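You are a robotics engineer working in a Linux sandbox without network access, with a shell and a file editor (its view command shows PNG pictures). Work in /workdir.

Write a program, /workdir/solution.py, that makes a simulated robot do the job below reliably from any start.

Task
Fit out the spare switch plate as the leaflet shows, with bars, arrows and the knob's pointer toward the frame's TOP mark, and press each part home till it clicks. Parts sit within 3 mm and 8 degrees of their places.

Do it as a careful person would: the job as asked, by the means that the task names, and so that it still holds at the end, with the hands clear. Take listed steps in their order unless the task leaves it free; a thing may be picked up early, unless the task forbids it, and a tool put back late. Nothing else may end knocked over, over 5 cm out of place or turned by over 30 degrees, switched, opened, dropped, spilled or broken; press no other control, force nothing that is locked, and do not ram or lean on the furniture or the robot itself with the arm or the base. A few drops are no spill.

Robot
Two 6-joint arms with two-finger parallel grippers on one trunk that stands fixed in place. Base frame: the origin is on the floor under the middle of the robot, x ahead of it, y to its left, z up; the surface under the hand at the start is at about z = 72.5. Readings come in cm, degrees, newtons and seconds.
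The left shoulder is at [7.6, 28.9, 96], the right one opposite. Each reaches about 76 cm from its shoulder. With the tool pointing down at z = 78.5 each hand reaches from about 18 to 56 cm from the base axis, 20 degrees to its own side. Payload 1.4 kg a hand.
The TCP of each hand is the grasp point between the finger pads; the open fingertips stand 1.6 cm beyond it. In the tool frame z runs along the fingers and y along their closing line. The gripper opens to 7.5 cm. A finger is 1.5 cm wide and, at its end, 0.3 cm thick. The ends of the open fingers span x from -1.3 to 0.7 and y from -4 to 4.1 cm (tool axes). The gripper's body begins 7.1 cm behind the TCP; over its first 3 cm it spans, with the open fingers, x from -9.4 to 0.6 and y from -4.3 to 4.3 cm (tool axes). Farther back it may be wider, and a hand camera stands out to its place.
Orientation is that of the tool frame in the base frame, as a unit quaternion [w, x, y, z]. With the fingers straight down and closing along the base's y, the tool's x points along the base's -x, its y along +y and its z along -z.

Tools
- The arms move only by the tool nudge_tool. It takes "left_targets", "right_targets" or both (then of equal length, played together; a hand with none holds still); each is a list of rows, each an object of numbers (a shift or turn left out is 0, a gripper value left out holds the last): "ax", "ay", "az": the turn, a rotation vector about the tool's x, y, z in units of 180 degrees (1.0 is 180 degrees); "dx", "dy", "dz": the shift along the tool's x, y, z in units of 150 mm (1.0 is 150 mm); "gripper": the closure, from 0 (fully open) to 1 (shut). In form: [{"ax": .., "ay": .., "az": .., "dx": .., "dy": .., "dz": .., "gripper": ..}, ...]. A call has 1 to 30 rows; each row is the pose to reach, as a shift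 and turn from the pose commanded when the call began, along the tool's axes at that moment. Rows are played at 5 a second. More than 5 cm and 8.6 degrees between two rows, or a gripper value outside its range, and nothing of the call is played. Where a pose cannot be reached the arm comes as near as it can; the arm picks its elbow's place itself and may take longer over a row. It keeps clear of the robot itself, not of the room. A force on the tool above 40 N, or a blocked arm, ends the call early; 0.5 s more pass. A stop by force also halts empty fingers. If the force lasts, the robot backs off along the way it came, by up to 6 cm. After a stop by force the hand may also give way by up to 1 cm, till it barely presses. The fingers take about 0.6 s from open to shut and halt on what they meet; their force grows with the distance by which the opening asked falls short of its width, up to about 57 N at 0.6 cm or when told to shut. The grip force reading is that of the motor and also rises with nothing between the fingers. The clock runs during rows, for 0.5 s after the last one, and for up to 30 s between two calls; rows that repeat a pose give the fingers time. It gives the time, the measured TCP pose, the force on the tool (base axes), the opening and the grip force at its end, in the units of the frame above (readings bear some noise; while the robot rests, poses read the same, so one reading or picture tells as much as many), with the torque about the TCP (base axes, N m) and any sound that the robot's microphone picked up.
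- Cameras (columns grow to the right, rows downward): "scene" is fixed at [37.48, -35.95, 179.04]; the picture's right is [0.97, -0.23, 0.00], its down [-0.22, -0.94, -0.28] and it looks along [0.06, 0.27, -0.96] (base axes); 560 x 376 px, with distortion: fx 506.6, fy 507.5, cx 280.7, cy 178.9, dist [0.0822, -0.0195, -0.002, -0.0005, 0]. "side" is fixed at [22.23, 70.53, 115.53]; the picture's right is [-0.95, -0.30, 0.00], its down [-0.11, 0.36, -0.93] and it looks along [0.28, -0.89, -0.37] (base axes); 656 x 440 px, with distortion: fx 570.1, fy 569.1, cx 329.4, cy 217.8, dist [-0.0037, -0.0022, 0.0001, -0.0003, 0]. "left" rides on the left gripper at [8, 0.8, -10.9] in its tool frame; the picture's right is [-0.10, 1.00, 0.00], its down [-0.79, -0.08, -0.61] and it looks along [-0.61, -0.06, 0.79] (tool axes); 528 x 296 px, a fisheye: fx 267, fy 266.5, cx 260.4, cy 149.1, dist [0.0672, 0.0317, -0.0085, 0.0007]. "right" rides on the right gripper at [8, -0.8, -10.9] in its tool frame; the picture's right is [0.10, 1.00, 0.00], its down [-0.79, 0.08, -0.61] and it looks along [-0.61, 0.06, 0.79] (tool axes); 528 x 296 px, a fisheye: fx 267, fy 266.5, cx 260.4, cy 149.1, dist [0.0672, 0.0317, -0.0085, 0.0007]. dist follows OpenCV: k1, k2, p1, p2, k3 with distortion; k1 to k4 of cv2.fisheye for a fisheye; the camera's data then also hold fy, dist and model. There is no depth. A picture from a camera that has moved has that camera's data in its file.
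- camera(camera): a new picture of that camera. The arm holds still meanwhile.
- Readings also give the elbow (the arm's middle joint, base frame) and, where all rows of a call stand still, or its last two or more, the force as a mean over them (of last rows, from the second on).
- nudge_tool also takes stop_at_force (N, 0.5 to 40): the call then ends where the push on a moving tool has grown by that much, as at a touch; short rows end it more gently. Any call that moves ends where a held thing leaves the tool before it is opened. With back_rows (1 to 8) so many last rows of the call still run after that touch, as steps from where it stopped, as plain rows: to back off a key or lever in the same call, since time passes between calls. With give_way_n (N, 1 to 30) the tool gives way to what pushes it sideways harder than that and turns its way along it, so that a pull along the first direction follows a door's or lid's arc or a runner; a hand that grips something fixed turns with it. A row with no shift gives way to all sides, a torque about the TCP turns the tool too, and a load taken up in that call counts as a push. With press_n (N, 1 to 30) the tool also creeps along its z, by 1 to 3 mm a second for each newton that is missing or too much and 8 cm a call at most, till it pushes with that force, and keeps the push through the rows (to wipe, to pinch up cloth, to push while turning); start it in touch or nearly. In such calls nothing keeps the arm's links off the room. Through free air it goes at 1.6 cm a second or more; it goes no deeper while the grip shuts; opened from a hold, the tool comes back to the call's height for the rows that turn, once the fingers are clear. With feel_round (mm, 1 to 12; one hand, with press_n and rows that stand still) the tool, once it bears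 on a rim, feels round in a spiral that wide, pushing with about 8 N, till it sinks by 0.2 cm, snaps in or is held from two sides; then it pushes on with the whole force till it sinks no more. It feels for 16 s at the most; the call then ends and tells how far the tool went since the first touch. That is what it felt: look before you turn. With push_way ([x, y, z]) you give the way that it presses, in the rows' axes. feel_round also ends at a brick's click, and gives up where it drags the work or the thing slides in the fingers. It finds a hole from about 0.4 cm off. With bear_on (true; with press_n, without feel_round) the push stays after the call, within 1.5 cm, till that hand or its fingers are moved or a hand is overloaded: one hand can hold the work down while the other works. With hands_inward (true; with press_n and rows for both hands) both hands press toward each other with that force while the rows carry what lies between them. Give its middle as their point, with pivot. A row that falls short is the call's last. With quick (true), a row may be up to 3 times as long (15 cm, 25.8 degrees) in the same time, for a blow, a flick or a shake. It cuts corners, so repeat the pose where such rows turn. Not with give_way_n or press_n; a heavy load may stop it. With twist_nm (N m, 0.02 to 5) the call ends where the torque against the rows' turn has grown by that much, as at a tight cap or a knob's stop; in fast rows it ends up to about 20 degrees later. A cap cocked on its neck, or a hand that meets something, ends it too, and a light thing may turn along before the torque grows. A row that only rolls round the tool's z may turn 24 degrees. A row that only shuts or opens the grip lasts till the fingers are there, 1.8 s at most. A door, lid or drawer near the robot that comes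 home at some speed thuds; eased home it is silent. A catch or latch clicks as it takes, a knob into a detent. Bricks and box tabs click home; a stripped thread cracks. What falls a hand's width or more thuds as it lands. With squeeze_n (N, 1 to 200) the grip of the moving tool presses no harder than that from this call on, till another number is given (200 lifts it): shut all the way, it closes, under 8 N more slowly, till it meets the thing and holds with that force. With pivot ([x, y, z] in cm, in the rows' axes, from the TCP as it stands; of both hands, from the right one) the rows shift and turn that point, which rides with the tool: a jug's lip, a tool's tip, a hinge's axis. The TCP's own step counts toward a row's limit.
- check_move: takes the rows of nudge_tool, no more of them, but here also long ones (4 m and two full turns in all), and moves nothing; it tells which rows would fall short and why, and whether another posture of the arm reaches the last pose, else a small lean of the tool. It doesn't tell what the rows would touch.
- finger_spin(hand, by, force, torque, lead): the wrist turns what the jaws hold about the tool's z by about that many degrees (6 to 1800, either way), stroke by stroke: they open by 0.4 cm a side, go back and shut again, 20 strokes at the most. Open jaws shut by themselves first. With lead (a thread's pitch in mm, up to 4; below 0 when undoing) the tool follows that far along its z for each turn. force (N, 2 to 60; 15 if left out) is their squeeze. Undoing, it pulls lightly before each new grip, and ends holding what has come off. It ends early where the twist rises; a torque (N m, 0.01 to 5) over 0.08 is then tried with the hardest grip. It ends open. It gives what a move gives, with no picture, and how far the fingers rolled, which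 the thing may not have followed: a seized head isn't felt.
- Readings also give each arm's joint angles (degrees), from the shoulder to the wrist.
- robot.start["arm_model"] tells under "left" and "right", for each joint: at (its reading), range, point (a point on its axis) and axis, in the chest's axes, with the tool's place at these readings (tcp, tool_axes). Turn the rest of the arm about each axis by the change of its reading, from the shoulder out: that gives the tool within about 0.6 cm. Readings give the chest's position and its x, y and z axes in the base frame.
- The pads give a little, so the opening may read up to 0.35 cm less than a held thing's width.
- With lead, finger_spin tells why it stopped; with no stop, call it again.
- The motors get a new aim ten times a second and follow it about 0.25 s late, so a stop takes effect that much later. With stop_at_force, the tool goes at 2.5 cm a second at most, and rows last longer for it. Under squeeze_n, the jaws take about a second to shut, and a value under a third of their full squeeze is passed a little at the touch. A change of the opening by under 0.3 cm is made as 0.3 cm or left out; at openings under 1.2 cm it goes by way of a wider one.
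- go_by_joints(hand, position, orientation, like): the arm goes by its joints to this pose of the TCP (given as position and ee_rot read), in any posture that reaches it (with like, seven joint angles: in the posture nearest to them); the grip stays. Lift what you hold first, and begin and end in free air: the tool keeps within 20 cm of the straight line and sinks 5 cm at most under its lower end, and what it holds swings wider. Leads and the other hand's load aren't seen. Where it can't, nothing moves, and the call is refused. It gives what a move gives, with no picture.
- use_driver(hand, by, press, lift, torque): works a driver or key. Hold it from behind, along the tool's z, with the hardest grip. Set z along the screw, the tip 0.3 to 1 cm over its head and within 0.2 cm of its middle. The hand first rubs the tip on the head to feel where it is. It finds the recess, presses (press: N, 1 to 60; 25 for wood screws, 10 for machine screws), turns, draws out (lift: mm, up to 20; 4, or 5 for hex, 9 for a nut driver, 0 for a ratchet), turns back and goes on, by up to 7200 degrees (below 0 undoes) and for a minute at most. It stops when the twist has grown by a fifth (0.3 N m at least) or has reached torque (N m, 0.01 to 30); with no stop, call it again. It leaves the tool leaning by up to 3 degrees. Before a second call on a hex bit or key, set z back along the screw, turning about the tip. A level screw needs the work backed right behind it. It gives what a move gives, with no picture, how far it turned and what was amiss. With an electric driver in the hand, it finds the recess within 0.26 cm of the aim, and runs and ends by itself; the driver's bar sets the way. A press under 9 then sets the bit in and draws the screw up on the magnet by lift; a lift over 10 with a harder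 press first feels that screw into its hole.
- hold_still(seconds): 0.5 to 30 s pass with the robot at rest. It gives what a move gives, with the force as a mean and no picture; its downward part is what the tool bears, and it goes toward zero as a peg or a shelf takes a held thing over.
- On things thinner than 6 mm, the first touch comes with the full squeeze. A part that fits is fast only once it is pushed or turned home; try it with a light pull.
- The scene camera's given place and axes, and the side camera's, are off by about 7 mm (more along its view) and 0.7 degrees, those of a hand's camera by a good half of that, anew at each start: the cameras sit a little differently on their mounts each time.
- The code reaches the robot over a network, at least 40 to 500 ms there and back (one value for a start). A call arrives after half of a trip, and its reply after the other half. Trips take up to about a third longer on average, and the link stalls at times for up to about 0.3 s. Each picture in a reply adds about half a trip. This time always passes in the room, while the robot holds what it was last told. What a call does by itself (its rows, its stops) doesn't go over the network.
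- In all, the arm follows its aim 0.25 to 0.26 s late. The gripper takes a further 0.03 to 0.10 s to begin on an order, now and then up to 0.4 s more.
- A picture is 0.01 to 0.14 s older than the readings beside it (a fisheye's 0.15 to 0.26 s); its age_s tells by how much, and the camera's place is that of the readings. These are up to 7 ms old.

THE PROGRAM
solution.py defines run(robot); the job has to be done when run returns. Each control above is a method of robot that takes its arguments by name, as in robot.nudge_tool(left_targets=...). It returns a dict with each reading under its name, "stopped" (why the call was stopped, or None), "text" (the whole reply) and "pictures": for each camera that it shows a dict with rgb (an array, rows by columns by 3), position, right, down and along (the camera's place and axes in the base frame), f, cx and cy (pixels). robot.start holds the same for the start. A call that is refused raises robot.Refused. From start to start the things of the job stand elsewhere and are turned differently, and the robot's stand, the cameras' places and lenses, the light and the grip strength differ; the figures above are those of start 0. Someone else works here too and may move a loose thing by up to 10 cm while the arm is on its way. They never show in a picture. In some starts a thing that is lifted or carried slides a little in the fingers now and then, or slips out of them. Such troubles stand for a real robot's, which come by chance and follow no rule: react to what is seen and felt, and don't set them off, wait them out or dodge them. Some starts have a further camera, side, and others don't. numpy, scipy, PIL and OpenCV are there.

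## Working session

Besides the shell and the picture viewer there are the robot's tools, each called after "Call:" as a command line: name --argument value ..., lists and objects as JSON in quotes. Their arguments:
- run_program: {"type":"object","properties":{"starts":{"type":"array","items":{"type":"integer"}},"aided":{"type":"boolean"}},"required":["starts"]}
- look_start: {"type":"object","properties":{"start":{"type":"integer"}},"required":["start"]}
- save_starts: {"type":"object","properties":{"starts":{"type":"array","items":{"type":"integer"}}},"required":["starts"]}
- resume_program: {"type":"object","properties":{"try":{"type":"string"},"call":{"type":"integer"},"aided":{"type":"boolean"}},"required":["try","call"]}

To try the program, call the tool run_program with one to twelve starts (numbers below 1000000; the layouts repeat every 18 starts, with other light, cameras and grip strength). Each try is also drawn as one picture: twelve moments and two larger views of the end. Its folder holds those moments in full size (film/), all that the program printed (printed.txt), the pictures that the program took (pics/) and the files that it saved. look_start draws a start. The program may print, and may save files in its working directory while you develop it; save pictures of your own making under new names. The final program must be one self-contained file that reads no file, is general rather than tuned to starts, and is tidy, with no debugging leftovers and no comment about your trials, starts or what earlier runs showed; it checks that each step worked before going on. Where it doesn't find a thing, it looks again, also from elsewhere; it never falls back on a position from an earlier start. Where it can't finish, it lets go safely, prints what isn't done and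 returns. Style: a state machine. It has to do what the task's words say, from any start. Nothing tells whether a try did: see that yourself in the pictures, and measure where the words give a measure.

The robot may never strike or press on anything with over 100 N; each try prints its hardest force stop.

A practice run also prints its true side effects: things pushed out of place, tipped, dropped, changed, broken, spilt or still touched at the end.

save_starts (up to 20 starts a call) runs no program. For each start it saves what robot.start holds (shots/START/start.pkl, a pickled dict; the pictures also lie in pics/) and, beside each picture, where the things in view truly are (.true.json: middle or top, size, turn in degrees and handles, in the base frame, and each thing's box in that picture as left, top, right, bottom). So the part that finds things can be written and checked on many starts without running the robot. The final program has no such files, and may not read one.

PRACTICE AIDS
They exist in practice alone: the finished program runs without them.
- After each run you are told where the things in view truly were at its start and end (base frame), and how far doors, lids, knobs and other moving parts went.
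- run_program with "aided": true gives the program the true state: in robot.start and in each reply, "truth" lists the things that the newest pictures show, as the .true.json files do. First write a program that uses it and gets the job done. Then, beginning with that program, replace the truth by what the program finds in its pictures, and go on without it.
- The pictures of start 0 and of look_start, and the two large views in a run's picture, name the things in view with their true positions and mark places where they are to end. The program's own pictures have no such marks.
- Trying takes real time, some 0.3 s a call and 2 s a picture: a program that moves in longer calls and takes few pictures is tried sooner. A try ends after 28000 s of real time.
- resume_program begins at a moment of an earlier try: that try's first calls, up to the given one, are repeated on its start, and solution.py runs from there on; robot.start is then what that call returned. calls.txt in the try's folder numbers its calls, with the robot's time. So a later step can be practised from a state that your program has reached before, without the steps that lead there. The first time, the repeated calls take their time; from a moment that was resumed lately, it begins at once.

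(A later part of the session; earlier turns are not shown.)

```bash
cd /workdir; cat src/p1.py src/p1b.py
```

```text
"""Fits out the spare switch plate, part by part, in the order of the leaflet.

Every part is a known solid. The scene camera finds it, a hand camera measures it by its edges,
a planner chooses the grips (with set-downs where it has to be stood up, turned or handed over),
and it is steered into its place by sight and pressed till it clicks.
Lengths are in cm, poses are 4 x 4 matrices. A part's own y points to TOP and its z out of its face.
"""
import collections
import contextlib
import copy
import functools
import itertools

import cv2
import numpy as np
from scipy.optimize import linear_sum_assignment
from scipy.spatial import ConvexHull
from scipy.spatial.transform import Rotation

TABLE = 72.5
UP = np.array([0.0, 0.0, 1.0])

# Colours as logarithms, relative to the table's: the range of brightness and how softly it ends,
# the range of warmth, and greenness as a line in warmth.
MATERIALS = {
    'table': (-1.0, 0.3, 0.3, -0.04, 0.04, 0.0, 0.0),
    'mat': (-1.2, 0.0, 0.3, 0.1, 0.4, 0.27, 0.0),
    'wood': (-1.4, 0.2, 0.3, 0.58, 1.05, 0.0, 0.05),
    'black': (-3.0, -0.35, 0.5, 0.17, 0.4, -0.02, 0.0),
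    'hole': (-3.0, -0.8, 0.3, 0.2, 0.7, 0.08, -0.35),
    'grey': (-0.3, 0.8, 0.9, 0.17, 0.4, 0.0, 0.0),
    'white': (0.0, 0.8, 0.45, 0.22, 0.43, 0.0, 0.0),
    'blue': (-1.6, 0.0, 0.3, -1.2, -0.25, -0.08, 0.0),
    'red': (-1.6, 0.2, 0.3, 0.65, 1.9, 0.03, -0.38),
    'yellow': (-1.2, 0.3, 0.3, 0.95, 2.5, -0.1, 0.3),
}


# ---------------------------------------------------------------- poses

def pose(R=np.eye(3), p=(0, 0, 0)):
    T = np.tile(np.eye(4), np.broadcast_shapes(np.shape(R)[:-2], np.shape(p)[:-1]) + (1, 1))
    T[..., :3, :3], T[..., :3, 3] = R, p
    return T


def shift(x=0.0, y=0.0, z=0.0):
    return pose(p=(x, y, z))


def inv(T):
    out = np.zeros_like(T)
    out[..., :3, :3] = np.swapaxes(T[..., :3, :3], -1, -2)
    out[..., :3, 3:] = -out[..., :3, :3] @ T[..., :3, 3:]
    out[..., 3, 3] = 1
    return out


def xf(T, points):
    return np.asarray(points) @ np.swapaxes(T[..., :3, :3], -1, -2) + T[(..., *[None] * (np.ndim(points) - 1), slice(3), 3)]


def unit(v):
    return v / np.maximum(np.linalg.norm(v, axis=-1, keepdims=True), 1e-12)


def rot(vector):
    return Rotation.from_rotvec(vector).as_matrix()


def rotvec(R):
    return Rotation.from_matrix(R).as_rotvec()


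def turn(axis, degrees):
    """Pose that turns about x, y or z; an array of angles gives an array of poses."""
    a = np.radians(degrees)
    i, j = {'x': (1, 2), 'y': (2, 0), 'z': (0, 1)}[axis]
    T = np.tile(np.eye(4), np.shape(a) + (1, 1))
    T[..., i, i] = T[..., j, j] = np.cos(a)
    T[..., j, i] = np.sin(a)
    T[..., i, j] = -np.sin(a)
    return T


def twist(x):
    """Pose of a shift and a rotation vector."""
    return pose(rot(x[..., 3:]), x[..., :3])


def between(A, B):
    """Shift and rotation vector that lead from A to B, in A's axes."""
    D = inv(A) @ B
    return np.r_[D[:3, 3], rotvec(D[:3, :3])]


def apart(A, B):
    """Distance and angle (degrees) between two poses."""
    d = between(A, B)
    return np.linalg.norm(d[:3]), np.degrees(np.linalg.norm(d[3:]))


def align(a, b):
    """Smallest rotation that takes the direction a to b."""
    axis = np.cross(a, b)
    if np.linalg.norm(axis) < 1e-9:
        return np.eye(3) if np.dot(a, b) > 0 else rot(np.pi * unit(np.cross(a, [1, 0.01, 0])))
    return rot(unit(axis) * np.arctan2(np.linalg.norm(axis), np.dot(a, b)))


def about(point, R):
    """Pose that turns by R about a point."""
    return pose(R, point - R @ point)


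def sigmas(*values):
    """Information matrix of three lengths and three angles (degrees)."""
    return np.diag(np.r_[values[:3], np.radians(values[3:])] ** -2.0)


# ---------------------------------------------------------------- shapes

def prism(outline, z0, z1):
    return np.array([[x, y, z] for x, y in outline for z in (z0, z1)], float)


def box(width, length, z0, z1, x=0.0, y=0.0):
    return prism([(x + a * width / 2, y + b * length / 2) for a in (-1, 1) for b in (-1, 1)], z0, z1)


def disc(radius, z0, z1, x=0.0, y=0.0, sides=16):
    a = np.arange(sides) * 2 * np.pi / sides
    radius *= 2 / (1 + np.cos(np.pi / sides))
    return prism(np.c_[x + radius * np.cos(a), y + radius * np.sin(a)], z0, z1)


def arrow(width, y0, y1, z, x=0.0):
    return prism([(x - width / 2, y0), (x + width / 2, y0), (x, y1)], z, z + 0.003)


def ring(outer, inner, z0, z1):
    (L, W), (l, w) = outer, inner
    return ([box(L, (W - w) / 2, z0, z1, y=s * (W + w) / 4) for s in (1, -1)]
            + [box((L - l) / 2, w, z0, z1, x=s * (L + l) / 4) for s in (1, -1)])


class Shape:
    """Convex solids, each with its material, and points along their edges and on their faces."""

    def __init__(self, solids, marks=(), spacing=0.15, turns=(0,), usual=(0, 0, -1)):
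        """turns: angles about z after which the outline is the same. usual: the side on which it mostly lies."""
        self.plain, self.turns, self.usual = len(solids), turns, usual
        self.solids = solids = list(solids) + list(marks)
        self.twins = turn('z', (0,) if marks else turns)
        self.materials = np.array([list(MATERIALS).index(material) for _, material in solids])
        self.corners = np.vstack([corners for corners, _ in solids])
        self.low, self.high = self.corners.min(0), self.corners.max(0)
        self.centre = (self.low + self.high) / 2
        self.radius = np.linalg.norm(self.corners - self.centre, axis=1).max()
        planes, first, edges, facets = [], [], [], []
        for k, (corners, _) in enumerate(solids):
            hull = ConvexHull(corners)
            normals = hull.equations[:, :3]
            first.append(len(planes))
            planes += list(hull.equations[np.unique(hull.equations.round(4) + 0.0, axis=0, return_index=True)[1]])
            facets += [np.r_[corners[facet].ravel(), normal, k] for facet, normal in zip(hull.simplices, normals)]
            for i, c in itertools.product(range(len(normals)), range(3)):
                j = hull.neighbors[i, c]
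                a, b = corners[np.delete(hull.simplices[i], c)]
                length = np.linalg.norm(b - a)
                if j > i and normals[i] @ normals[j] < 0.9999 and length > 0.06:
                    n = max(1, round(length / spacing))
                    edges += [np.r_[a + (b - a) * (t + 0.5) / n, (b - a) / length, normals[i], normals[j], k]
                              for t in range(n)]
        self.planes, self.first, edges = np.array(planes), np.array(first), np.array(edges)
        self.edge, self.along, self.normals = edges[:, :3], edges[:, 3:6], edges[:, 6:12].reshape(-1, 2, 3)
        self.owner = edges[:, 12].astype(int)
        self.scatter(np.array(facets))

    def scatter(self, facets, count=500):
        """Spreads spots over the bare faces, more densely over the marks."""
        a, b, c = facets[:, :3], facets[:, 3:6], facets[:, 6:9]
        area = np.linalg.norm(np.cross(b - a, c - a), axis=1) * np.where(facets[:, 12] < self.plain, 1, 6)
        n = np.arange(count) + 0.5
        k = np.searchsorted(np.cumsum(area), n / count * area.sum())
        u, v = np.sqrt(n * 0.754878 % 1)[:, None], (n * 0.569840 % 1)[:, None]
        spots = a[k] + u * (b - a)[k] + u * v * (c - b)[k]
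        bare = self.depth(spots + 0.002 * facets[k, 9:12]) > 0
        self.spots, self.spot_normals = spots[bare], facets[k[bare], 9:12]
        self.spot_materials = self.materials[facets[k[bare], 12].astype(int)]

    def bottom(self, T):
        """Height of the lowest corner in a pose."""
        return xf(T, self.corners)[:, 2].min()

    def depth(self, points):
        """About how far each point lies outside the shape."""
        return np.maximum.reduceat(points @ self.planes[:, :3].T + self.planes[:, 3], self.first, axis=1).min(1)

    def cast(self, origin, rays):
        """Distance, solid and face normal that each ray meets first."""
        slope = rays @ self.planes[:, :3].T
        t = -(self.planes[:, :3] @ origin + self.planes[:, 3]) / np.where(np.abs(slope) < 1e-9, 1e-9, slope)
        entries = np.where(slope <= -1e-9, t, -1e9)
        enter = np.maximum.reduceat(entries, self.first, axis=1)
        leave = np.minimum.reduceat(np.where(slope > -1e-9, t, 1e9), self.first, axis=1)
        enter = np.where((enter < leave) & (enter > 0), enter, 1e9)
        depth = enter.min(1)
        return depth, enter.argmin(1), self.planes[np.abs(entries - depth[:, None]).argmin(1), :3]

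    def rests(self):
        """The poses in which the shape can lie on the plane z = 0, the usual one first."""
        planes = ConvexHull(self.corners).equations
        heights = -(planes[:, :3] @ self.centre + planes[:, 3])
        feet = self.centre + planes[:, :3] * heights[:, None]
        stable = (feet @ planes[:, :3].T + planes[:, 3]).max(1) < 1e-6
        downs, poses = [], []
        for plane in sorted(planes[stable], key=lambda plane: -plane[:3] @ self.usual):
            if all(plane[:3] @ down < 0.8 for down in downs):
                R = align(plane[:3], -UP)
                downs += list(self.twins[:, :3, :3] @ plane[:3])
                poses.append(pose(R, np.r_[-(R @ self.centre)[:2], -plane[3]]))
        return np.array(poses)


# ---------------------------------------------------------------- the things of the job

BAY = 2.25
FRAME_TOP = 3.95
BODY = 2.4
FACE = 3.17
BOSS = 3.57
SEAT = FRAME_TOP - BODY
COLOURS = ('blue', 'yellow', 'red')
HALVES, QUARTERS = (0, 180), (0, 90, 180, 270)
HOLES = [(0.0, 1.15, 0.33), (-0.94, -1.0, 0.25), (0.94, -1.0, 0.25)]


def module(bays, body, face):
    return [(box(bays * BAY - 0.48, 3.76, 0, BODY), body), (box(bays * BAY - 0.09, 4.47, BODY, FACE), face)]


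def switch(colour):
    return Shape(module(1, 'grey', colour) + [(box(1.22, 3.52, FACE, BOSS), colour)], turns=HALVES, usual=(1, 0, 0))


def rocker(colour):
    return Shape([(box(2.1, 4.4, 0, 0.75), 'black')], [(box(1.74, 1.03, 0.75, 0.753, y=1.38), colour)], turns=HALVES)


def raised(solids, z):
    return [(corners + z * UP, material) for corners, material in solids]


COVER = [(rail, 'black') for rail in ring((24.5, 8.9), (18.26, 4.66), 0, 0.6)]
REST = [(box(13.2, 9.2, 0, 0.38), 'wood')] + [(box(1.2, 9.15, 0.38, 2.8, x=x), 'wood') for x in (-6, 6)]
BOARD = [(box(15, 6.4, 0, 0.9), 'wood')] + [(box(1.05, 3.3, 0.9, 2.1, x=x), 'wood') for x in (-5.2, 0, 5.2)]
SHAPES = {
    'frame': Shape([(wall, 'grey') for wall in ring((20.4, 7.95), (17.68, 3.9), 0, FRAME_TOP)]
                   + [(box(0.32, 3.9, 0, FRAME_TOP, x=k * BAY), 'grey') for k in (-2, -1, 1, 2, 3)]
                   + [(box(17.68, 3.9, 0, 0.4), 'grey')], [(arrow(1.37, 2.7, 3.66, FRAME_TOP, x=-1.49), 'red')], 0.25, HALVES),
    'rest': Shape(REST, [], 0.3, HALVES),
    'full rest': Shape(REST + raised(COVER, 2.8), [], 0.3, HALVES),
    'board': Shape(BOARD, [], 0.3, HALVES),
    'full board': Shape(BOARD + [(box(2.1, 4.4, 1.68, 2.43, x=x), 'black') for x in (-5.2, 0, 5.2)], [], 0.3, HALVES),
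    'cover': Shape(COVER, [], 0.25, HALVES),
    'socket': Shape(module(2, 'grey', 'black'), [(disc(r, FACE, FACE + 0.003, x, y, 12), 'hole') for x, y, r in HOLES],
                    turns=QUARTERS),
    'regulator': Shape(module(2, 'grey', 'black'), [(disc(0.3, FACE, 4.05, sides=12), 'grey'),
                                                    (arrow(0.72, 2.04, 1.38, FACE), 'white')], turns=QUARTERS),
    'blank': Shape(module(1, 'black', 'black'), turns=HALVES, usual=(1, 0, 0)),
    'knob': Shape([(disc(1.18, 0, 1.48, sides=32), 'black')], [(box(0.3, 1.08, 1.48, 1.483, y=0.6), 'white')]),
    'guard': Shape([(disc(2.0, 0.65, 0.92, sides=40), 'white'), (box(2.1, 0.52, 0.92, 2.0), 'white')]
                   + [(disc(r - 0.03, 0, 0.65, x, y, 8), 'white') for x, y, r in HOLES], [(arrow(0.78, 0.88, 1.72, 0.92), 'red')]),
    **{colour + ' switch': switch(colour) for colour in COLOURS},
    **{colour + ' rocker': rocker(colour) for colour in COLOURS},
}

# How a part goes in. Heights above its place: where it meets the rim, where it is caught, and how low the fingers should take it.
# Its slant (degrees) and offset along x and y at the rim: it dips in with one corner, and then slides till that corner bears.
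# A part that goes over its seat has negative slants. Last, the height of the face that the fingertips press, how far they
# are apart, and by how many degrees the line between them may leave the part's y.
Fit = collections.namedtuple('Fit', 'rim caught low slants offsets face opening skew')
FITS = {
    'socket': Fit(BODY, 1.7, 0.9, (4.5, 4.5), (0.3, 0.3), FACE, 0, 90),
    'regulator': Fit(BODY, 1.7, 0.9, (4.5, 4.5), (0.3, 0.3), FACE, 2.0, 90),
    **{colour + ' switch': Fit(BODY, 1.75, 1.2, (7, 4.5), (0.13, 0.3), BOSS, 0, 90) for colour in COLOURS},
    'blank': Fit(BODY, 1.75, 1.2, (7, 4.5), (0.2, 0.3), FACE, 0, 90),
    'cover': Fit(1.0, 1.6, 1.1, None, None, 0.6, 6.6, 20),
    **{colour + ' rocker': Fit(BOSS - FACE, 0.28, 0.12, (-9, -4.5), (x, 0.45), 0.75, 0, 90)
       for colour, x in zip(COLOURS, (-0.35, -0.35, 0.35))},
    'guard': Fit(0.65, 0.4, 0.1, (0, 6), (0, 0.42), 0.92, 1.8, 20),
    'knob': Fit(0.88, 0.5, 0.1, (0, -4), (0, 0.42), 1.48, 0, 90),
}

# The cover's way in: x, y, z, its slants about y and x, and the force along x, y and z with which it is to bear there.
COVER_WAY = [(0.7, 0.6, 2.6, 2, -10, 0, 0, 0), (0.7, 0.6, 1.0, 2, -10, 0, 0, -3), (-0.2, 0.5, 0.9, 2, -10, -4.5, 0, -1.5),
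             (-0.2, -0.1, 0.85, 1.5, -10, -4, -3, -2), (-0.2, -0.1, 0.7, 1, -9, -2, -2, -3)]

# The leaflet's order, and each part's place on the frame.
LEAFLET = {
    'socket': shift(-3 * BAY, 0, SEAT),
    'regulator': shift(0, 0, SEAT),
    'blue switch': shift(-1.5 * BAY, 0, SEAT),
    'yellow switch': shift(1.5 * BAY, 0, SEAT),
    'red switch': shift(2.5 * BAY, 0, SEAT),
    'blank': shift(3.5 * BAY, 0, SEAT),
    'cover': shift(z=FRAME_TOP),
    'blue rocker': shift(-1.5 * BAY, 0, SEAT + FACE),
    'yellow rocker': shift(1.5 * BAY, 0, SEAT + FACE),
    'red rocker': shift(2.5 * BAY, 0, SEAT + FACE),
    'guard': shift(-3 * BAY, 0, SEAT + FACE - 0.65),
    'knob': shift(0, 0, SEAT + FACE),
}
CAPS = [name for name in LEAFLET if FITS[name].rim < 1]


def kind(name):
    return name.split()[-1]


def seat_of(name, things):
    return things['frame'] @ LEAFLET[name]


def off_seat(name, things, T):
    """Shift and rotation vector by which a part at this pose is off its seat."""
    return min((between(seat, T) for seat in seat_of(name, things) @ SHAPES[name].twins), key=lambda off: np.abs(off[3:]).sum())


def way_in(name, side):
    """A part's poses, from its seat's: above the rim, on it, slid along it, and in; and the forces that it is to bear with besides.

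    It comes from one side along y. A round fit has no corner to bear on, so the part goes in zigzags; they are wide because
    friction holds the soft arm back. The cover stays slanted, since a finger is in its window; it drops as it is let go.
    """
    rim, _, low, slants, offsets = FITS[name][:5]
    if name == 'cover':
        rows = COVER_WAY
    else:
        (x, y), way = offsets, np.sign(offsets[0])
        if not way:
            slides, hold = [(1.6 * (-1) ** k, along, 0) for k, along in enumerate(np.linspace(y, -y, 14))], 0
        else:
            slides, hold = ([(-1.6 * way, -1.6, 0)], 0.7) if name in CAPS else ([(-1.4 * way, -1.4, -2.5)], 0.3)
        slant = -slants[0] * way, slants[1]
        rows = [(x, y, rim + 1.6, *slant, 0, 0, 0), *[(*place, rim - 0.6, *slant, 0, force, 0) for *place, force in [(x, y, 0), *slides]],
                (-hold * way, -hold, low - 0.8, 0, 0, 0, 0, 0)]
    rows = np.multiply(rows, (1, side, 1, 1, side, 1, side, 1))
    return pose(p=rows[:, :3]) @ turn('y', rows[:, 3]) @ turn('x', rows[:, 4]), rows[:, 5:]
```

```bash
cd /workdir; cat src/p2.py src/p3.py
```

```text
# ---------------------------------------------------------------- pictures and edges

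class View:
    """A picture with its lens. T is the camera's pose, prior what is known of it; hidden marks what the robot covers."""

    def __init__(self, picture):
        self.image = np.asarray(picture['rgb'], np.float32)
        self.size = np.array(self.image.shape[1::-1])
        self.focal = np.array([picture['f'], picture.get('fy', picture['f'])])
        self.middle = np.array([picture['cx'], picture['cy']])
        self.dist = np.array(picture.get('dist', np.zeros(5)), float)
        self.fisheye = picture.get('model') == 'fisheye'
        axes = np.array([picture['right'], picture['down'], picture['along']], float).T
        self.T = pose(Rotation.from_matrix(axes).as_matrix(), picture['position'])
        self.hidden = np.zeros(self.image.shape[:2], np.uint8)
        self.tones = self.odds = self.prior = None

    def project(self, X):
        """Pixels of points given in the camera's axes."""
        k = self.dist
        if self.fisheye:
            r = np.hypot(X[..., 0], X[..., 1]) + 1e-9
            a = np.minimum(np.arctan2(r, X[..., 2]), 1.5)
            b = a * a
            scale = a * (1 + b * (k[0] + b * (k[1] + b * (k[2] + b * k[3])))) / r
            return X[..., :2] * scale[..., None] * self.focal + self.middle
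        x, y = np.moveaxis(np.clip(X[..., :2] / np.maximum(X[..., 2:], 1e-3), -1.3, 1.3), -1, 0)
        b = x * x + y * y
        gain = 1 + b * (k[0] + b * (k[1] + b * k[4]))
        bent = [x * gain + 2 * k[2] * x * y + k[3] * (b + 2 * x * x), y * gain + k[2] * (b + 2 * y * y) + 2 * k[3] * x * y]
        return np.stack(bent, -1) * self.focal + self.middle

    def pixels(self, points):
        return self.project(xf(inv(self.T), points))

    def rays(self, pixels):
        K = np.array([[self.focal[0], 0, self.middle[0]], [0, self.focal[1], self.middle[1]], [0, 0, 1]])
        undistort = cv2.fisheye.undistortPoints if self.fisheye else cv2.undistortPoints
        flat = undistort(np.asarray(pixels, float).reshape(-1, 1, 2), K, self.dist)[:, 0]
        return unit(np.c_[flat, np.ones(len(flat))])

    def on_plane(self, pixels, z):
        rays = self.rays(pixels) @ self.T[:3, :3].T
        return self.T[:3, 3] + rays * ((z - self.T[2, 3]) / np.minimum(rays[:, 2], -0.02))[:, None]

    def shows(self, pixels, border=4):
        inside = ((pixels > border) & (pixels < self.size - 1 - border)).all(-1)
        u, v = np.moveaxis(np.clip(pixels, 0, self.size - 1).round().astype(int), -1, 0)
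        return inside & (self.hidden[v, u] == 0)

    def colours(self, pixels):
        grid = np.atleast_3d(pixels).reshape(len(pixels), -1, 2).astype(np.float32)
        return cv2.remap(self.image, grid[..., 0], grid[..., 1], cv2.INTER_CUBIC, borderMode=cv2.BORDER_REPLICATE)

    def table_colour(self):
        """The colour of the bluest large surface in the work area."""
        pixels = self.pixels(np.mgrid[25:70:60j, -30:30:60j, TABLE:TABLE:1j].reshape(3, -1).T)
        colours = np.maximum(self.colours(pixels[self.shows(pixels)])[:, 0], 0)
        warmth = np.log((colours[:, 0] + 8) / (colours[:, 2] + 8))
        return np.median(colours[np.abs(warmth - np.percentile(warmth, 15)) < 0.08], axis=0)

    def sort_colours(self, table):
        """Gives each pixel its odds, from -1 to 1, of showing each material."""
        self.tones = np.log((cv2.GaussianBlur(self.image, (0, 0), 0.6) + 8) / (table + 8)).astype(np.float32)
        r, g, b = np.moveaxis(self.tones, -1, 0)
        light, warmth, green = (r + g + b) / 3, r - b, g - (r + b) / 2
        grain = 0.04 + 0.04 * np.clip(-light, 0, 2)
        misses = [((light - np.clip(light, dark, bright)) / soft) ** 2 + ((warmth - np.clip(warmth, cold, warm)) / grain) ** 2
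                  + ((green - base - slope * warmth) / (grain + 0.03 * np.abs(warmth))) ** 2
                  for dark, bright, soft, cold, warm, base, slope in MATERIALS.values()]
        self.odds = (2 * np.exp(-0.5 * np.array(misses)) - 1) * (self.hidden == 0)
        self.odds[:, [0, -1]] = self.odds[:, :, [0, -1]] = 0

    def outline(self, shape, T, grow):
        """Mask of the pixels that a shape covers, grown by some pixels."""
        mask = np.zeros_like(self.hidden)
        X = xf(inv(self.T) @ T, shape.edge)
        for k in range(len(shape.solids)):
            pixels = self.project(X[(shape.owner == k) & (X[:, 2] > 0.5)])
            if len(pixels) > 2:
                cv2.fillConvexPoly(mask, cv2.convexHull(pixels.round().astype(np.int32)), 1)
        return cv2.dilate(mask, np.ones((2 * grow + 1,) * 2, np.uint8))

    def slopes(self, pixels, normals, reach):
        """Offsets along the normals, and how steeply the colour changes there."""
        offsets = np.arange(-reach - 2.5, reach + 2.51, 0.5)
        across = normals[:, ::-1] * [1, -1]
        profile = np.mean([self.colours((pixels + t * across)[:, None] + offsets[:, None] * normals[:, None])
                           for t in (-1.5, -0.5, 0.5, 1.5)], axis=0)
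        x = np.arange(-4, 5) * 0.5
        kernel = x * np.exp(-x * x / 1.28)
        slope = cv2.filter2D(profile, -1, (kernel / (kernel @ x))[None].astype(np.float32))
        return offsets[4:-4], np.linalg.norm(slope[:, 4:-4], axis=2)

    def ridges(self):
        """For eight directions, how clearly each pixel lies on an edge that faces that way."""
        smooth = cv2.GaussianBlur(self.image, (0, 0), 0.9)
        du, dv = [cv2.Sobel(smooth, -1, *order, scale=0.125) for order in ((1, 0), (0, 1))]
        steep = np.array([np.linalg.norm(np.cos(a) * du + np.sin(a) * dv, axis=2) for a in np.arange(8) * np.pi / 8])
        clear = np.maximum(steep - 2 * np.roll(steep, 4, axis=0) - 1, 0) / (cv2.dilate(steep.max(0), np.ones((3, 3))) + 4)
        return np.array([cv2.GaussianBlur(layer, (0, 0), 1.0) for layer in clear]) * (self.hidden == 0)

    def edges(self, pixels, normals, reach):
        """Offset and strength of the likeliest edge along each normal."""
        offsets, steep = self.slopes(pixels, normals, reach)
        peak = (steep[:, 1:-1] >= steep[:, :-2]) & (steep[:, 1:-1] > steep[:, 2:])
        j = (peak * np.sqrt(steep[:, 1:-1]) * np.exp(-0.75 * (offsets[1:-1] / reach) ** 2)).argmax(1) + 1
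        rows = np.arange(len(pixels))
        a, b, c = steep[rows, j - 1], steep[rows, j], steep[rows, j + 1]
        found = peak[rows, j - 1]
        return offsets[j] + found * 0.25 * (a - c) / np.minimum(a - 2 * b + c, -1e-6), found * b


class Body:
    """A shape at a pose T. With a prior (information on a twist about a pivot) a fit may move it."""

    def __init__(self, shape, T, prior=None, pivot=None, held=False, measured=True):
        self.shape, self.T, self.prior, self.held, self.measured = shape, T, prior, held, measured
        self.start, self.pivot = T, pose(p=xf(T, shape.centre)) if pivot is None else pivot
        self.match, self.points = 0.0, 0

    def moved(self, T, angle=0):
        """The same body with the same prior at another pose, both turned about its z."""
        body = copy.copy(self)
        body.T, body.start = T @ turn('z', angle), self.start @ turn('z', angle)
        return body


def first_hits(scene, rays):
    """Distance, body, material and face normal that each ray meets in a list of (shape, pose in the camera)."""
    depth, body, solid = np.full(len(rays), 1e9), np.full(len(rays), -1), np.zeros(len(rays), int)
    material, normal = np.zeros(len(rays), int), np.zeros((len(rays), 3))
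    for i, (shape, T) in enumerate(scene):
        centre = xf(T, shape.centre)
        near = np.flatnonzero(centre @ centre - np.maximum(rays @ centre, 0) ** 2 < shape.radius ** 2)
        if len(near):
            t, k, n = shape.cast(inv(T)[:3, 3], rays[near] @ T[:3, :3])
            first = t < depth[near] - 1e-4
            near, k = near[first], k[first]
            depth[near], body[near], solid[near] = t[first], i, k
            material[near], normal[near] = shape.materials[k], n[first] @ T[:3, :3].T
    return depth, body, solid, material, normal


def visible_edges(view, scene, i, room=2.0):
    """Edge points of scene[i] that the picture shows clear of other edges, and the normals there."""
    shape, T = scene[i]
    facing = ((inv(T)[:3, 3] - shape.edge)[:, None] * shape.normals).sum(2) > 0
    index = np.flatnonzero(facing.any(1))
    X = xf(T, shape.edge[index])
    distance = np.linalg.norm(X, axis=1)
    pixels = view.project(X)
    along = view.project(X + 0.01 * shape.along[index] @ T[:3, :3].T) - pixels
    keep = view.shows(pixels) & (X[:, 2] > 1) & (np.linalg.norm(along, axis=1) > 0.002 * view.focal[0] / distance)
    index, distance, pixels, normals = index[keep], distance[keep], pixels[keep], unit(along[keep])[:, ::-1] * [-1, 1]
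    if not len(index) or not shape.solids:
        return index, normals
    offsets = np.array([-room, -0.15, 0.15, room])
    hits = first_hits(scene, view.rays((pixels + offsets[:, None, None] * normals).reshape(-1, 2)))
    depth, body, solid, material, normal = [hit.reshape((4, len(index)) + hit.shape[1:]) for hit in hits]
    pixel = distance / view.focal[0]

    def differ(a, b, parallel):
        step = np.abs(depth[a] - depth[b]) > 0.3 + 5 * pixel * abs(offsets[a] - offsets[b])
        bent = (normal[a] * normal[b]).sum(1) < parallel
        return (material[a] != material[b]) | (body[a] != body[b]) | ((body[a] >= 0) & (bent | step))

    own = (body == i) & (solid == shape.owner[index]) & (np.abs(depth - distance) < 0.1 + pixel)
    keep = (own[1] | own[2]) & differ(1, 2, 0.85) & (depth[1:3].min(0) > distance - 0.25 - pixel)
    keep &= ~differ(0, 1, 0.5) & ~differ(2, 3, 0.5)
    return index[keep], normals[keep]


def edge_rows(view, X, normals):
    """How far the edges at the points X (camera axes) move along their normals with a twist of these points."""
    here = view.project(X)
    g = np.stack([((view.project(X + 0.001 * e) - here) * normals).sum(1) for e in np.eye(3)], 1) / 0.001
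    return np.c_[g, np.cross(X, g)]


def adjoint(T):
    """Takes a twist about T's origin, in T's axes, to the axes in which T is given."""
    R, p = T[:3, :3], T[:3, 3]
    return np.block([[R, np.cross(p, R.T).T], [np.zeros((3, 3)), R]])


def fit(view, bodies, camera_prior=None, reaches=(5, 3, 2, 1.5), guess=None):
    """Moves the camera and the free bodies till their edges lie on the picture's. Held bodies ride with the camera.

    Each body is left with the share of its edges that were found. Returns what the picture tells of the camera's pose.
    """
    free = [body for body in bodies if body.prior is not None]
    start = view.T
    prior = np.zeros((6 + 6 * len(free),) * 2)
    for k, information in enumerate([1e10 * np.eye(6) if camera_prior is None else camera_prior] + [b.prior for b in free]):
        prior[6 * k:6 * k + 6, 6 * k:6 * k + 6] = information
    x = np.zeros(len(prior))
    if guess is not None:
        view.T, x[:6] = guess, between(start, guess)
    for k, body in enumerate(free, 1):
        x[6 * k:6 * k + 6] = between(body.pivot, body.T @ inv(body.start) @ body.pivot)

    def to_camera(body):
        return inv(start if body.held else view.T)

    for reach in reaches:
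        scene = [(body.shape, to_camera(body) @ body.T) for body in bodies]
        found = []
        for i, body in enumerate(bodies):
            body.match, body.points = 0.0, 0
            index, normals = visible_edges(view, scene, i) if body.measured else ([], [])
            if len(index) > 3:
                pixels = view.project(xf(scene[i][1], body.shape.edge[index]))
                offset, strength = view.edges(pixels, normals, reach)
                weight = np.clip((strength - 2.5) / 10, 0, 1) ** 2
                found.append((body, body.shape.edge[index], pixels + offset[:, None] * normals, normals, weight))
        for scale in (0.7 * reach, 0.4 * reach, 0.3 * reach):
            H, b = np.zeros_like(prior), np.zeros(len(x))
            for body, points, targets, normals, weight in found:
                X = xf(to_camera(body) @ body.T, points)
                error = ((targets - view.project(X)) * normals).sum(1)
                rows, J = edge_rows(view, X, normals), np.zeros((len(X), len(x)))
                if not body.held:
                    J[:, :6] = -rows
                w = weight / (1 + (error / scale) ** 2) ** 2 / 0.6 ** 2
                if body.prior is not None:
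                    k = 6 + 6 * free.index(body)
                    J[:, k:k + 6] = rows @ adjoint(to_camera(body) @ body.pivot @ pose(p=x[k:k + 3]))
                H, b = H + J.T @ (w[:, None] * J), b + J.T @ (w * error)
                body.match, body.points = np.mean((np.abs(error) < 0.8) & (weight > 0.01)), len(X)
            x += np.linalg.solve(H + prior, b - prior @ x)
            view.T = start @ twist(x[:6])
            for k, body in enumerate(free, 1):
                body.T = body.pivot @ twist(x[6 * k:6 * k + 6]) @ inv(body.pivot) @ body.start
    for body in bodies:
        if body.held:
            body.T = view.T @ inv(start) @ body.T
    return H[:6, :6] - H[:6, 6:] @ np.linalg.solve((H + prior)[6:, 6:], H[6:, :6])


# ---------------------------------------------------------------- the robot's build

SHOULDERS = {'left': np.array([6.0, 30.0, 96.0]), 'right': np.array([6.0, -30.0, 96.0])}
LIMITS = np.array([[-120, 120], [-88, 118], [24, 175], [-88, 88], [-88, 88], [-118, 118]])
STIFFNESS = np.array([8000, 8000, 8000, 1000, 1000, 1000])  # N cm per radian
WRIST = np.array([4.4, 0.0, 16.63])
UPPER_ARM, FOREARM = 26.4, np.hypot(24.5, 6.0)


def links(hand, q):
    """Poses of the upper arm, forearm, wrist, hand and tool at the joint angles q (degrees)."""
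    a = np.moveaxis(np.asarray(q, float), -1, 0)
    upper = pose(p=SHOULDERS[hand]) @ turn('z', a[0]) @ shift(2.0) @ turn('y', a[1])
    fore = upper @ shift(z=UPPER_ARM) @ turn('y', a[2] - 90)
    wrist = fore @ shift(24.5, 0.0, 6.0) @ turn('y', a[3])
    palm = wrist @ shift(7.4) @ turn('z', a[4]) @ turn('x', a[5]) @ turn('y', 90)
    return upper, fore, wrist, palm, palm @ pose(p=WRIST)


def forward(hand, q):
    return links(hand, q)[-1]


def joints(hand, T):
    """Joint angles for tool poses. Out of reach, the elbow lies beyond its limit."""
    R = T[..., :3, :3]
    x, y, z = np.moveaxis(T[..., :3, 3] - R @ WRIST - SHOULDERS[hand], -1, 0)
    swing = np.degrees(np.arctan2(y, x))
    M = turn('z', -swing)[..., :3, :3] @ R
    pitch = np.arctan2(-M[..., 2, 2], M[..., 0, 2])
    yaw = np.degrees(np.arcsin(np.clip(M[..., 1, 2], -1, 1)))
    N = (turn('z', -yaw) @ turn('y', -np.degrees(pitch)))[..., :3, :3] @ M
    roll = np.degrees(np.arctan2(N[..., 2, 1], N[..., 1, 1]))
    u, v = np.hypot(x, y) - 2.0 - 7.4 * np.cos(pitch), z + 7.4 * np.sin(pitch)
    d = np.clip(np.hypot(u, v), 2, UPPER_ARM + FOREARM - 1e-6)
    lift = 90 - np.degrees(np.arctan2(v, u) + np.arccos((UPPER_ARM ** 2 + d * d - FOREARM ** 2) / (2 * UPPER_ARM * d)))
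    elbow = 180 + np.degrees(np.arctan2(6, 24.5) - np.arccos((UPPER_ARM ** 2 + FOREARM ** 2 - d * d) / (2 * UPPER_ARM * FOREARM)))
    return np.stack([swing, lift, elbow, np.degrees(pitch) - lift - elbow + 90, yaw, roll], -1)


def within_limits(q):
    """The nearest postures that the joints allow. An elbow that is too straight is bent about the line to the wrist."""
    q = q + np.maximum(LIMITS[2, 0] + 1 - q[..., 2:3], 0) * [0, -0.49, 1, -0.51, 0, 0]
    return np.clip(q, LIMITS[:, 0] + 1, LIMITS[:, 1] - 1)


def pushing(hand, q, point, force):
    """The posture to aim at, for an arm that stays in the posture q to press at a point of its tool with a force."""
    levers = (xf(forward(hand, q + 0.01 * np.eye(6)), point) - xf(forward(hand, q), point)) / np.radians(0.01)
    return q + np.degrees(levers @ force / STIFFNESS)


def leeway(q):
    """Degrees left to the nearest joint limit."""
    return np.minimum(q - LIMITS[:, 0], LIMITS[:, 1] - q).min(-1)


def slab(*levels):
    """Convex solid through rectangles (z, x from, x to, y from, y to)."""
    return np.array([[x, y, z] for z, x0, x1, y0, y1 in levels for x in (x0, x1) for y in (y0, y1)]), 'black'


TIP = 1.62
FINGER = Shape([slab((TIP, -0.55, 0.65, 0, 0.3), (-1.1, -2.95, 0.65, 0, 0.8)),
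                slab((-1.1, -2.95, 0.65, 0, 0.8), (-3.5, -5.1, 0.65, 0, 1.8)),
                slab((-3.5, -5.1, 0.65, 0, 1.8), (-4.8, -9.4, 0.65, 0, 2.4), (-5.6, -9.4, 0.65, 0, 2.4))], spacing=0.3)
HAND = Shape([slab((-5.6, -9.4, 0.6, -4.3, 4.3), (-10.1, -9.4, 0.6, -4.3, 4.3)),
              slab((-10.1, -7.6, -1.2, -3.2, 3.2), (-21, -7.6, -1.2, -3.2, 3.2)),
              slab((-11.4, -1.2, 8, -1.5, 1.5), (-12.8, -1.2, 8, -1.5, 1.5)),
              slab((-10.3, 7.2, 10.8, -2.6, 2.6), (-14.0, 7.2, 10.8, -2.6, 2.6))], spacing=1.0)
LINKS = [Shape([slab((-5, -5, 5, -5, 5), (31, -5, 5, -5, 5))], spacing=5),
         Shape([slab((-4, -4, 29, -4.5, 4.5), (10, -4, 29, -4.5, 4.5))], spacing=5),
         Shape([slab((-4, -4, 12, -4.5, 4.5), (9, -4, 12, -4.5, 4.5))], spacing=5)]
MOUNTS = {hand: pose(Rotation.from_matrix(np.array([[-0.098 * s, 0.995, 0], [-0.787, -0.077 * s, -0.612],
                                                    [-0.609, -0.06 * s, 0.791]]).T).as_matrix(), (8.0, 0.78 * s, -10.9))
          for hand, s in (('left', 1), ('right', -1))}


def fingers(T, opening):
    return [(FINGER, T @ np.diag([1.0, s, 1, 1]) @ shift(y=opening / 2)) for s in (1, -1)]


def gripper(T, opening):
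    return fingers(T, opening) + [(HAND, T)]


class FingerOutline:
    """The lines of the two fingers that a hand camera sees against the table."""
    solids, centre, radius = [], np.zeros(3), 0
    CORNERS = np.array([[-5.04, 0.185, -3.5], [-0.54, -0.04, 1.39], [0.81, 0.04, 1.42], [0.61, 0.19, 1.78],
                        [0.52, 0.78, -1.13], [0.46, 2.36, -4.77], [0.58, 2.37, -5.21], [0.78, 2.2, -5.38]])
    STRETCHES = [(0.3, 0.97, 24), (0.15, 0.85, 6), (0.5, 0.5, 1), (0.1, 0.9, 14), (0.06, 0.94, 20), (0.25, 0.75, 4), (0.1, 0.6, 5)]

    def __init__(self, opening):
        corners = self.CORNERS + (0, opening / 2, 0)
        rows = np.array([[(a + (b - a) * t) * (1, s, 1), unit(b - a) * (1, s, 1)] for s in (1, -1)
                         for a, b, stretch in zip(corners, corners[1:], self.STRETCHES) for t in np.linspace(*stretch)])
        self.edge, self.along = rows[:, 0], rows[:, 1]
        self.normals = np.tile([UP, -UP], (len(rows), 1, 1))
```

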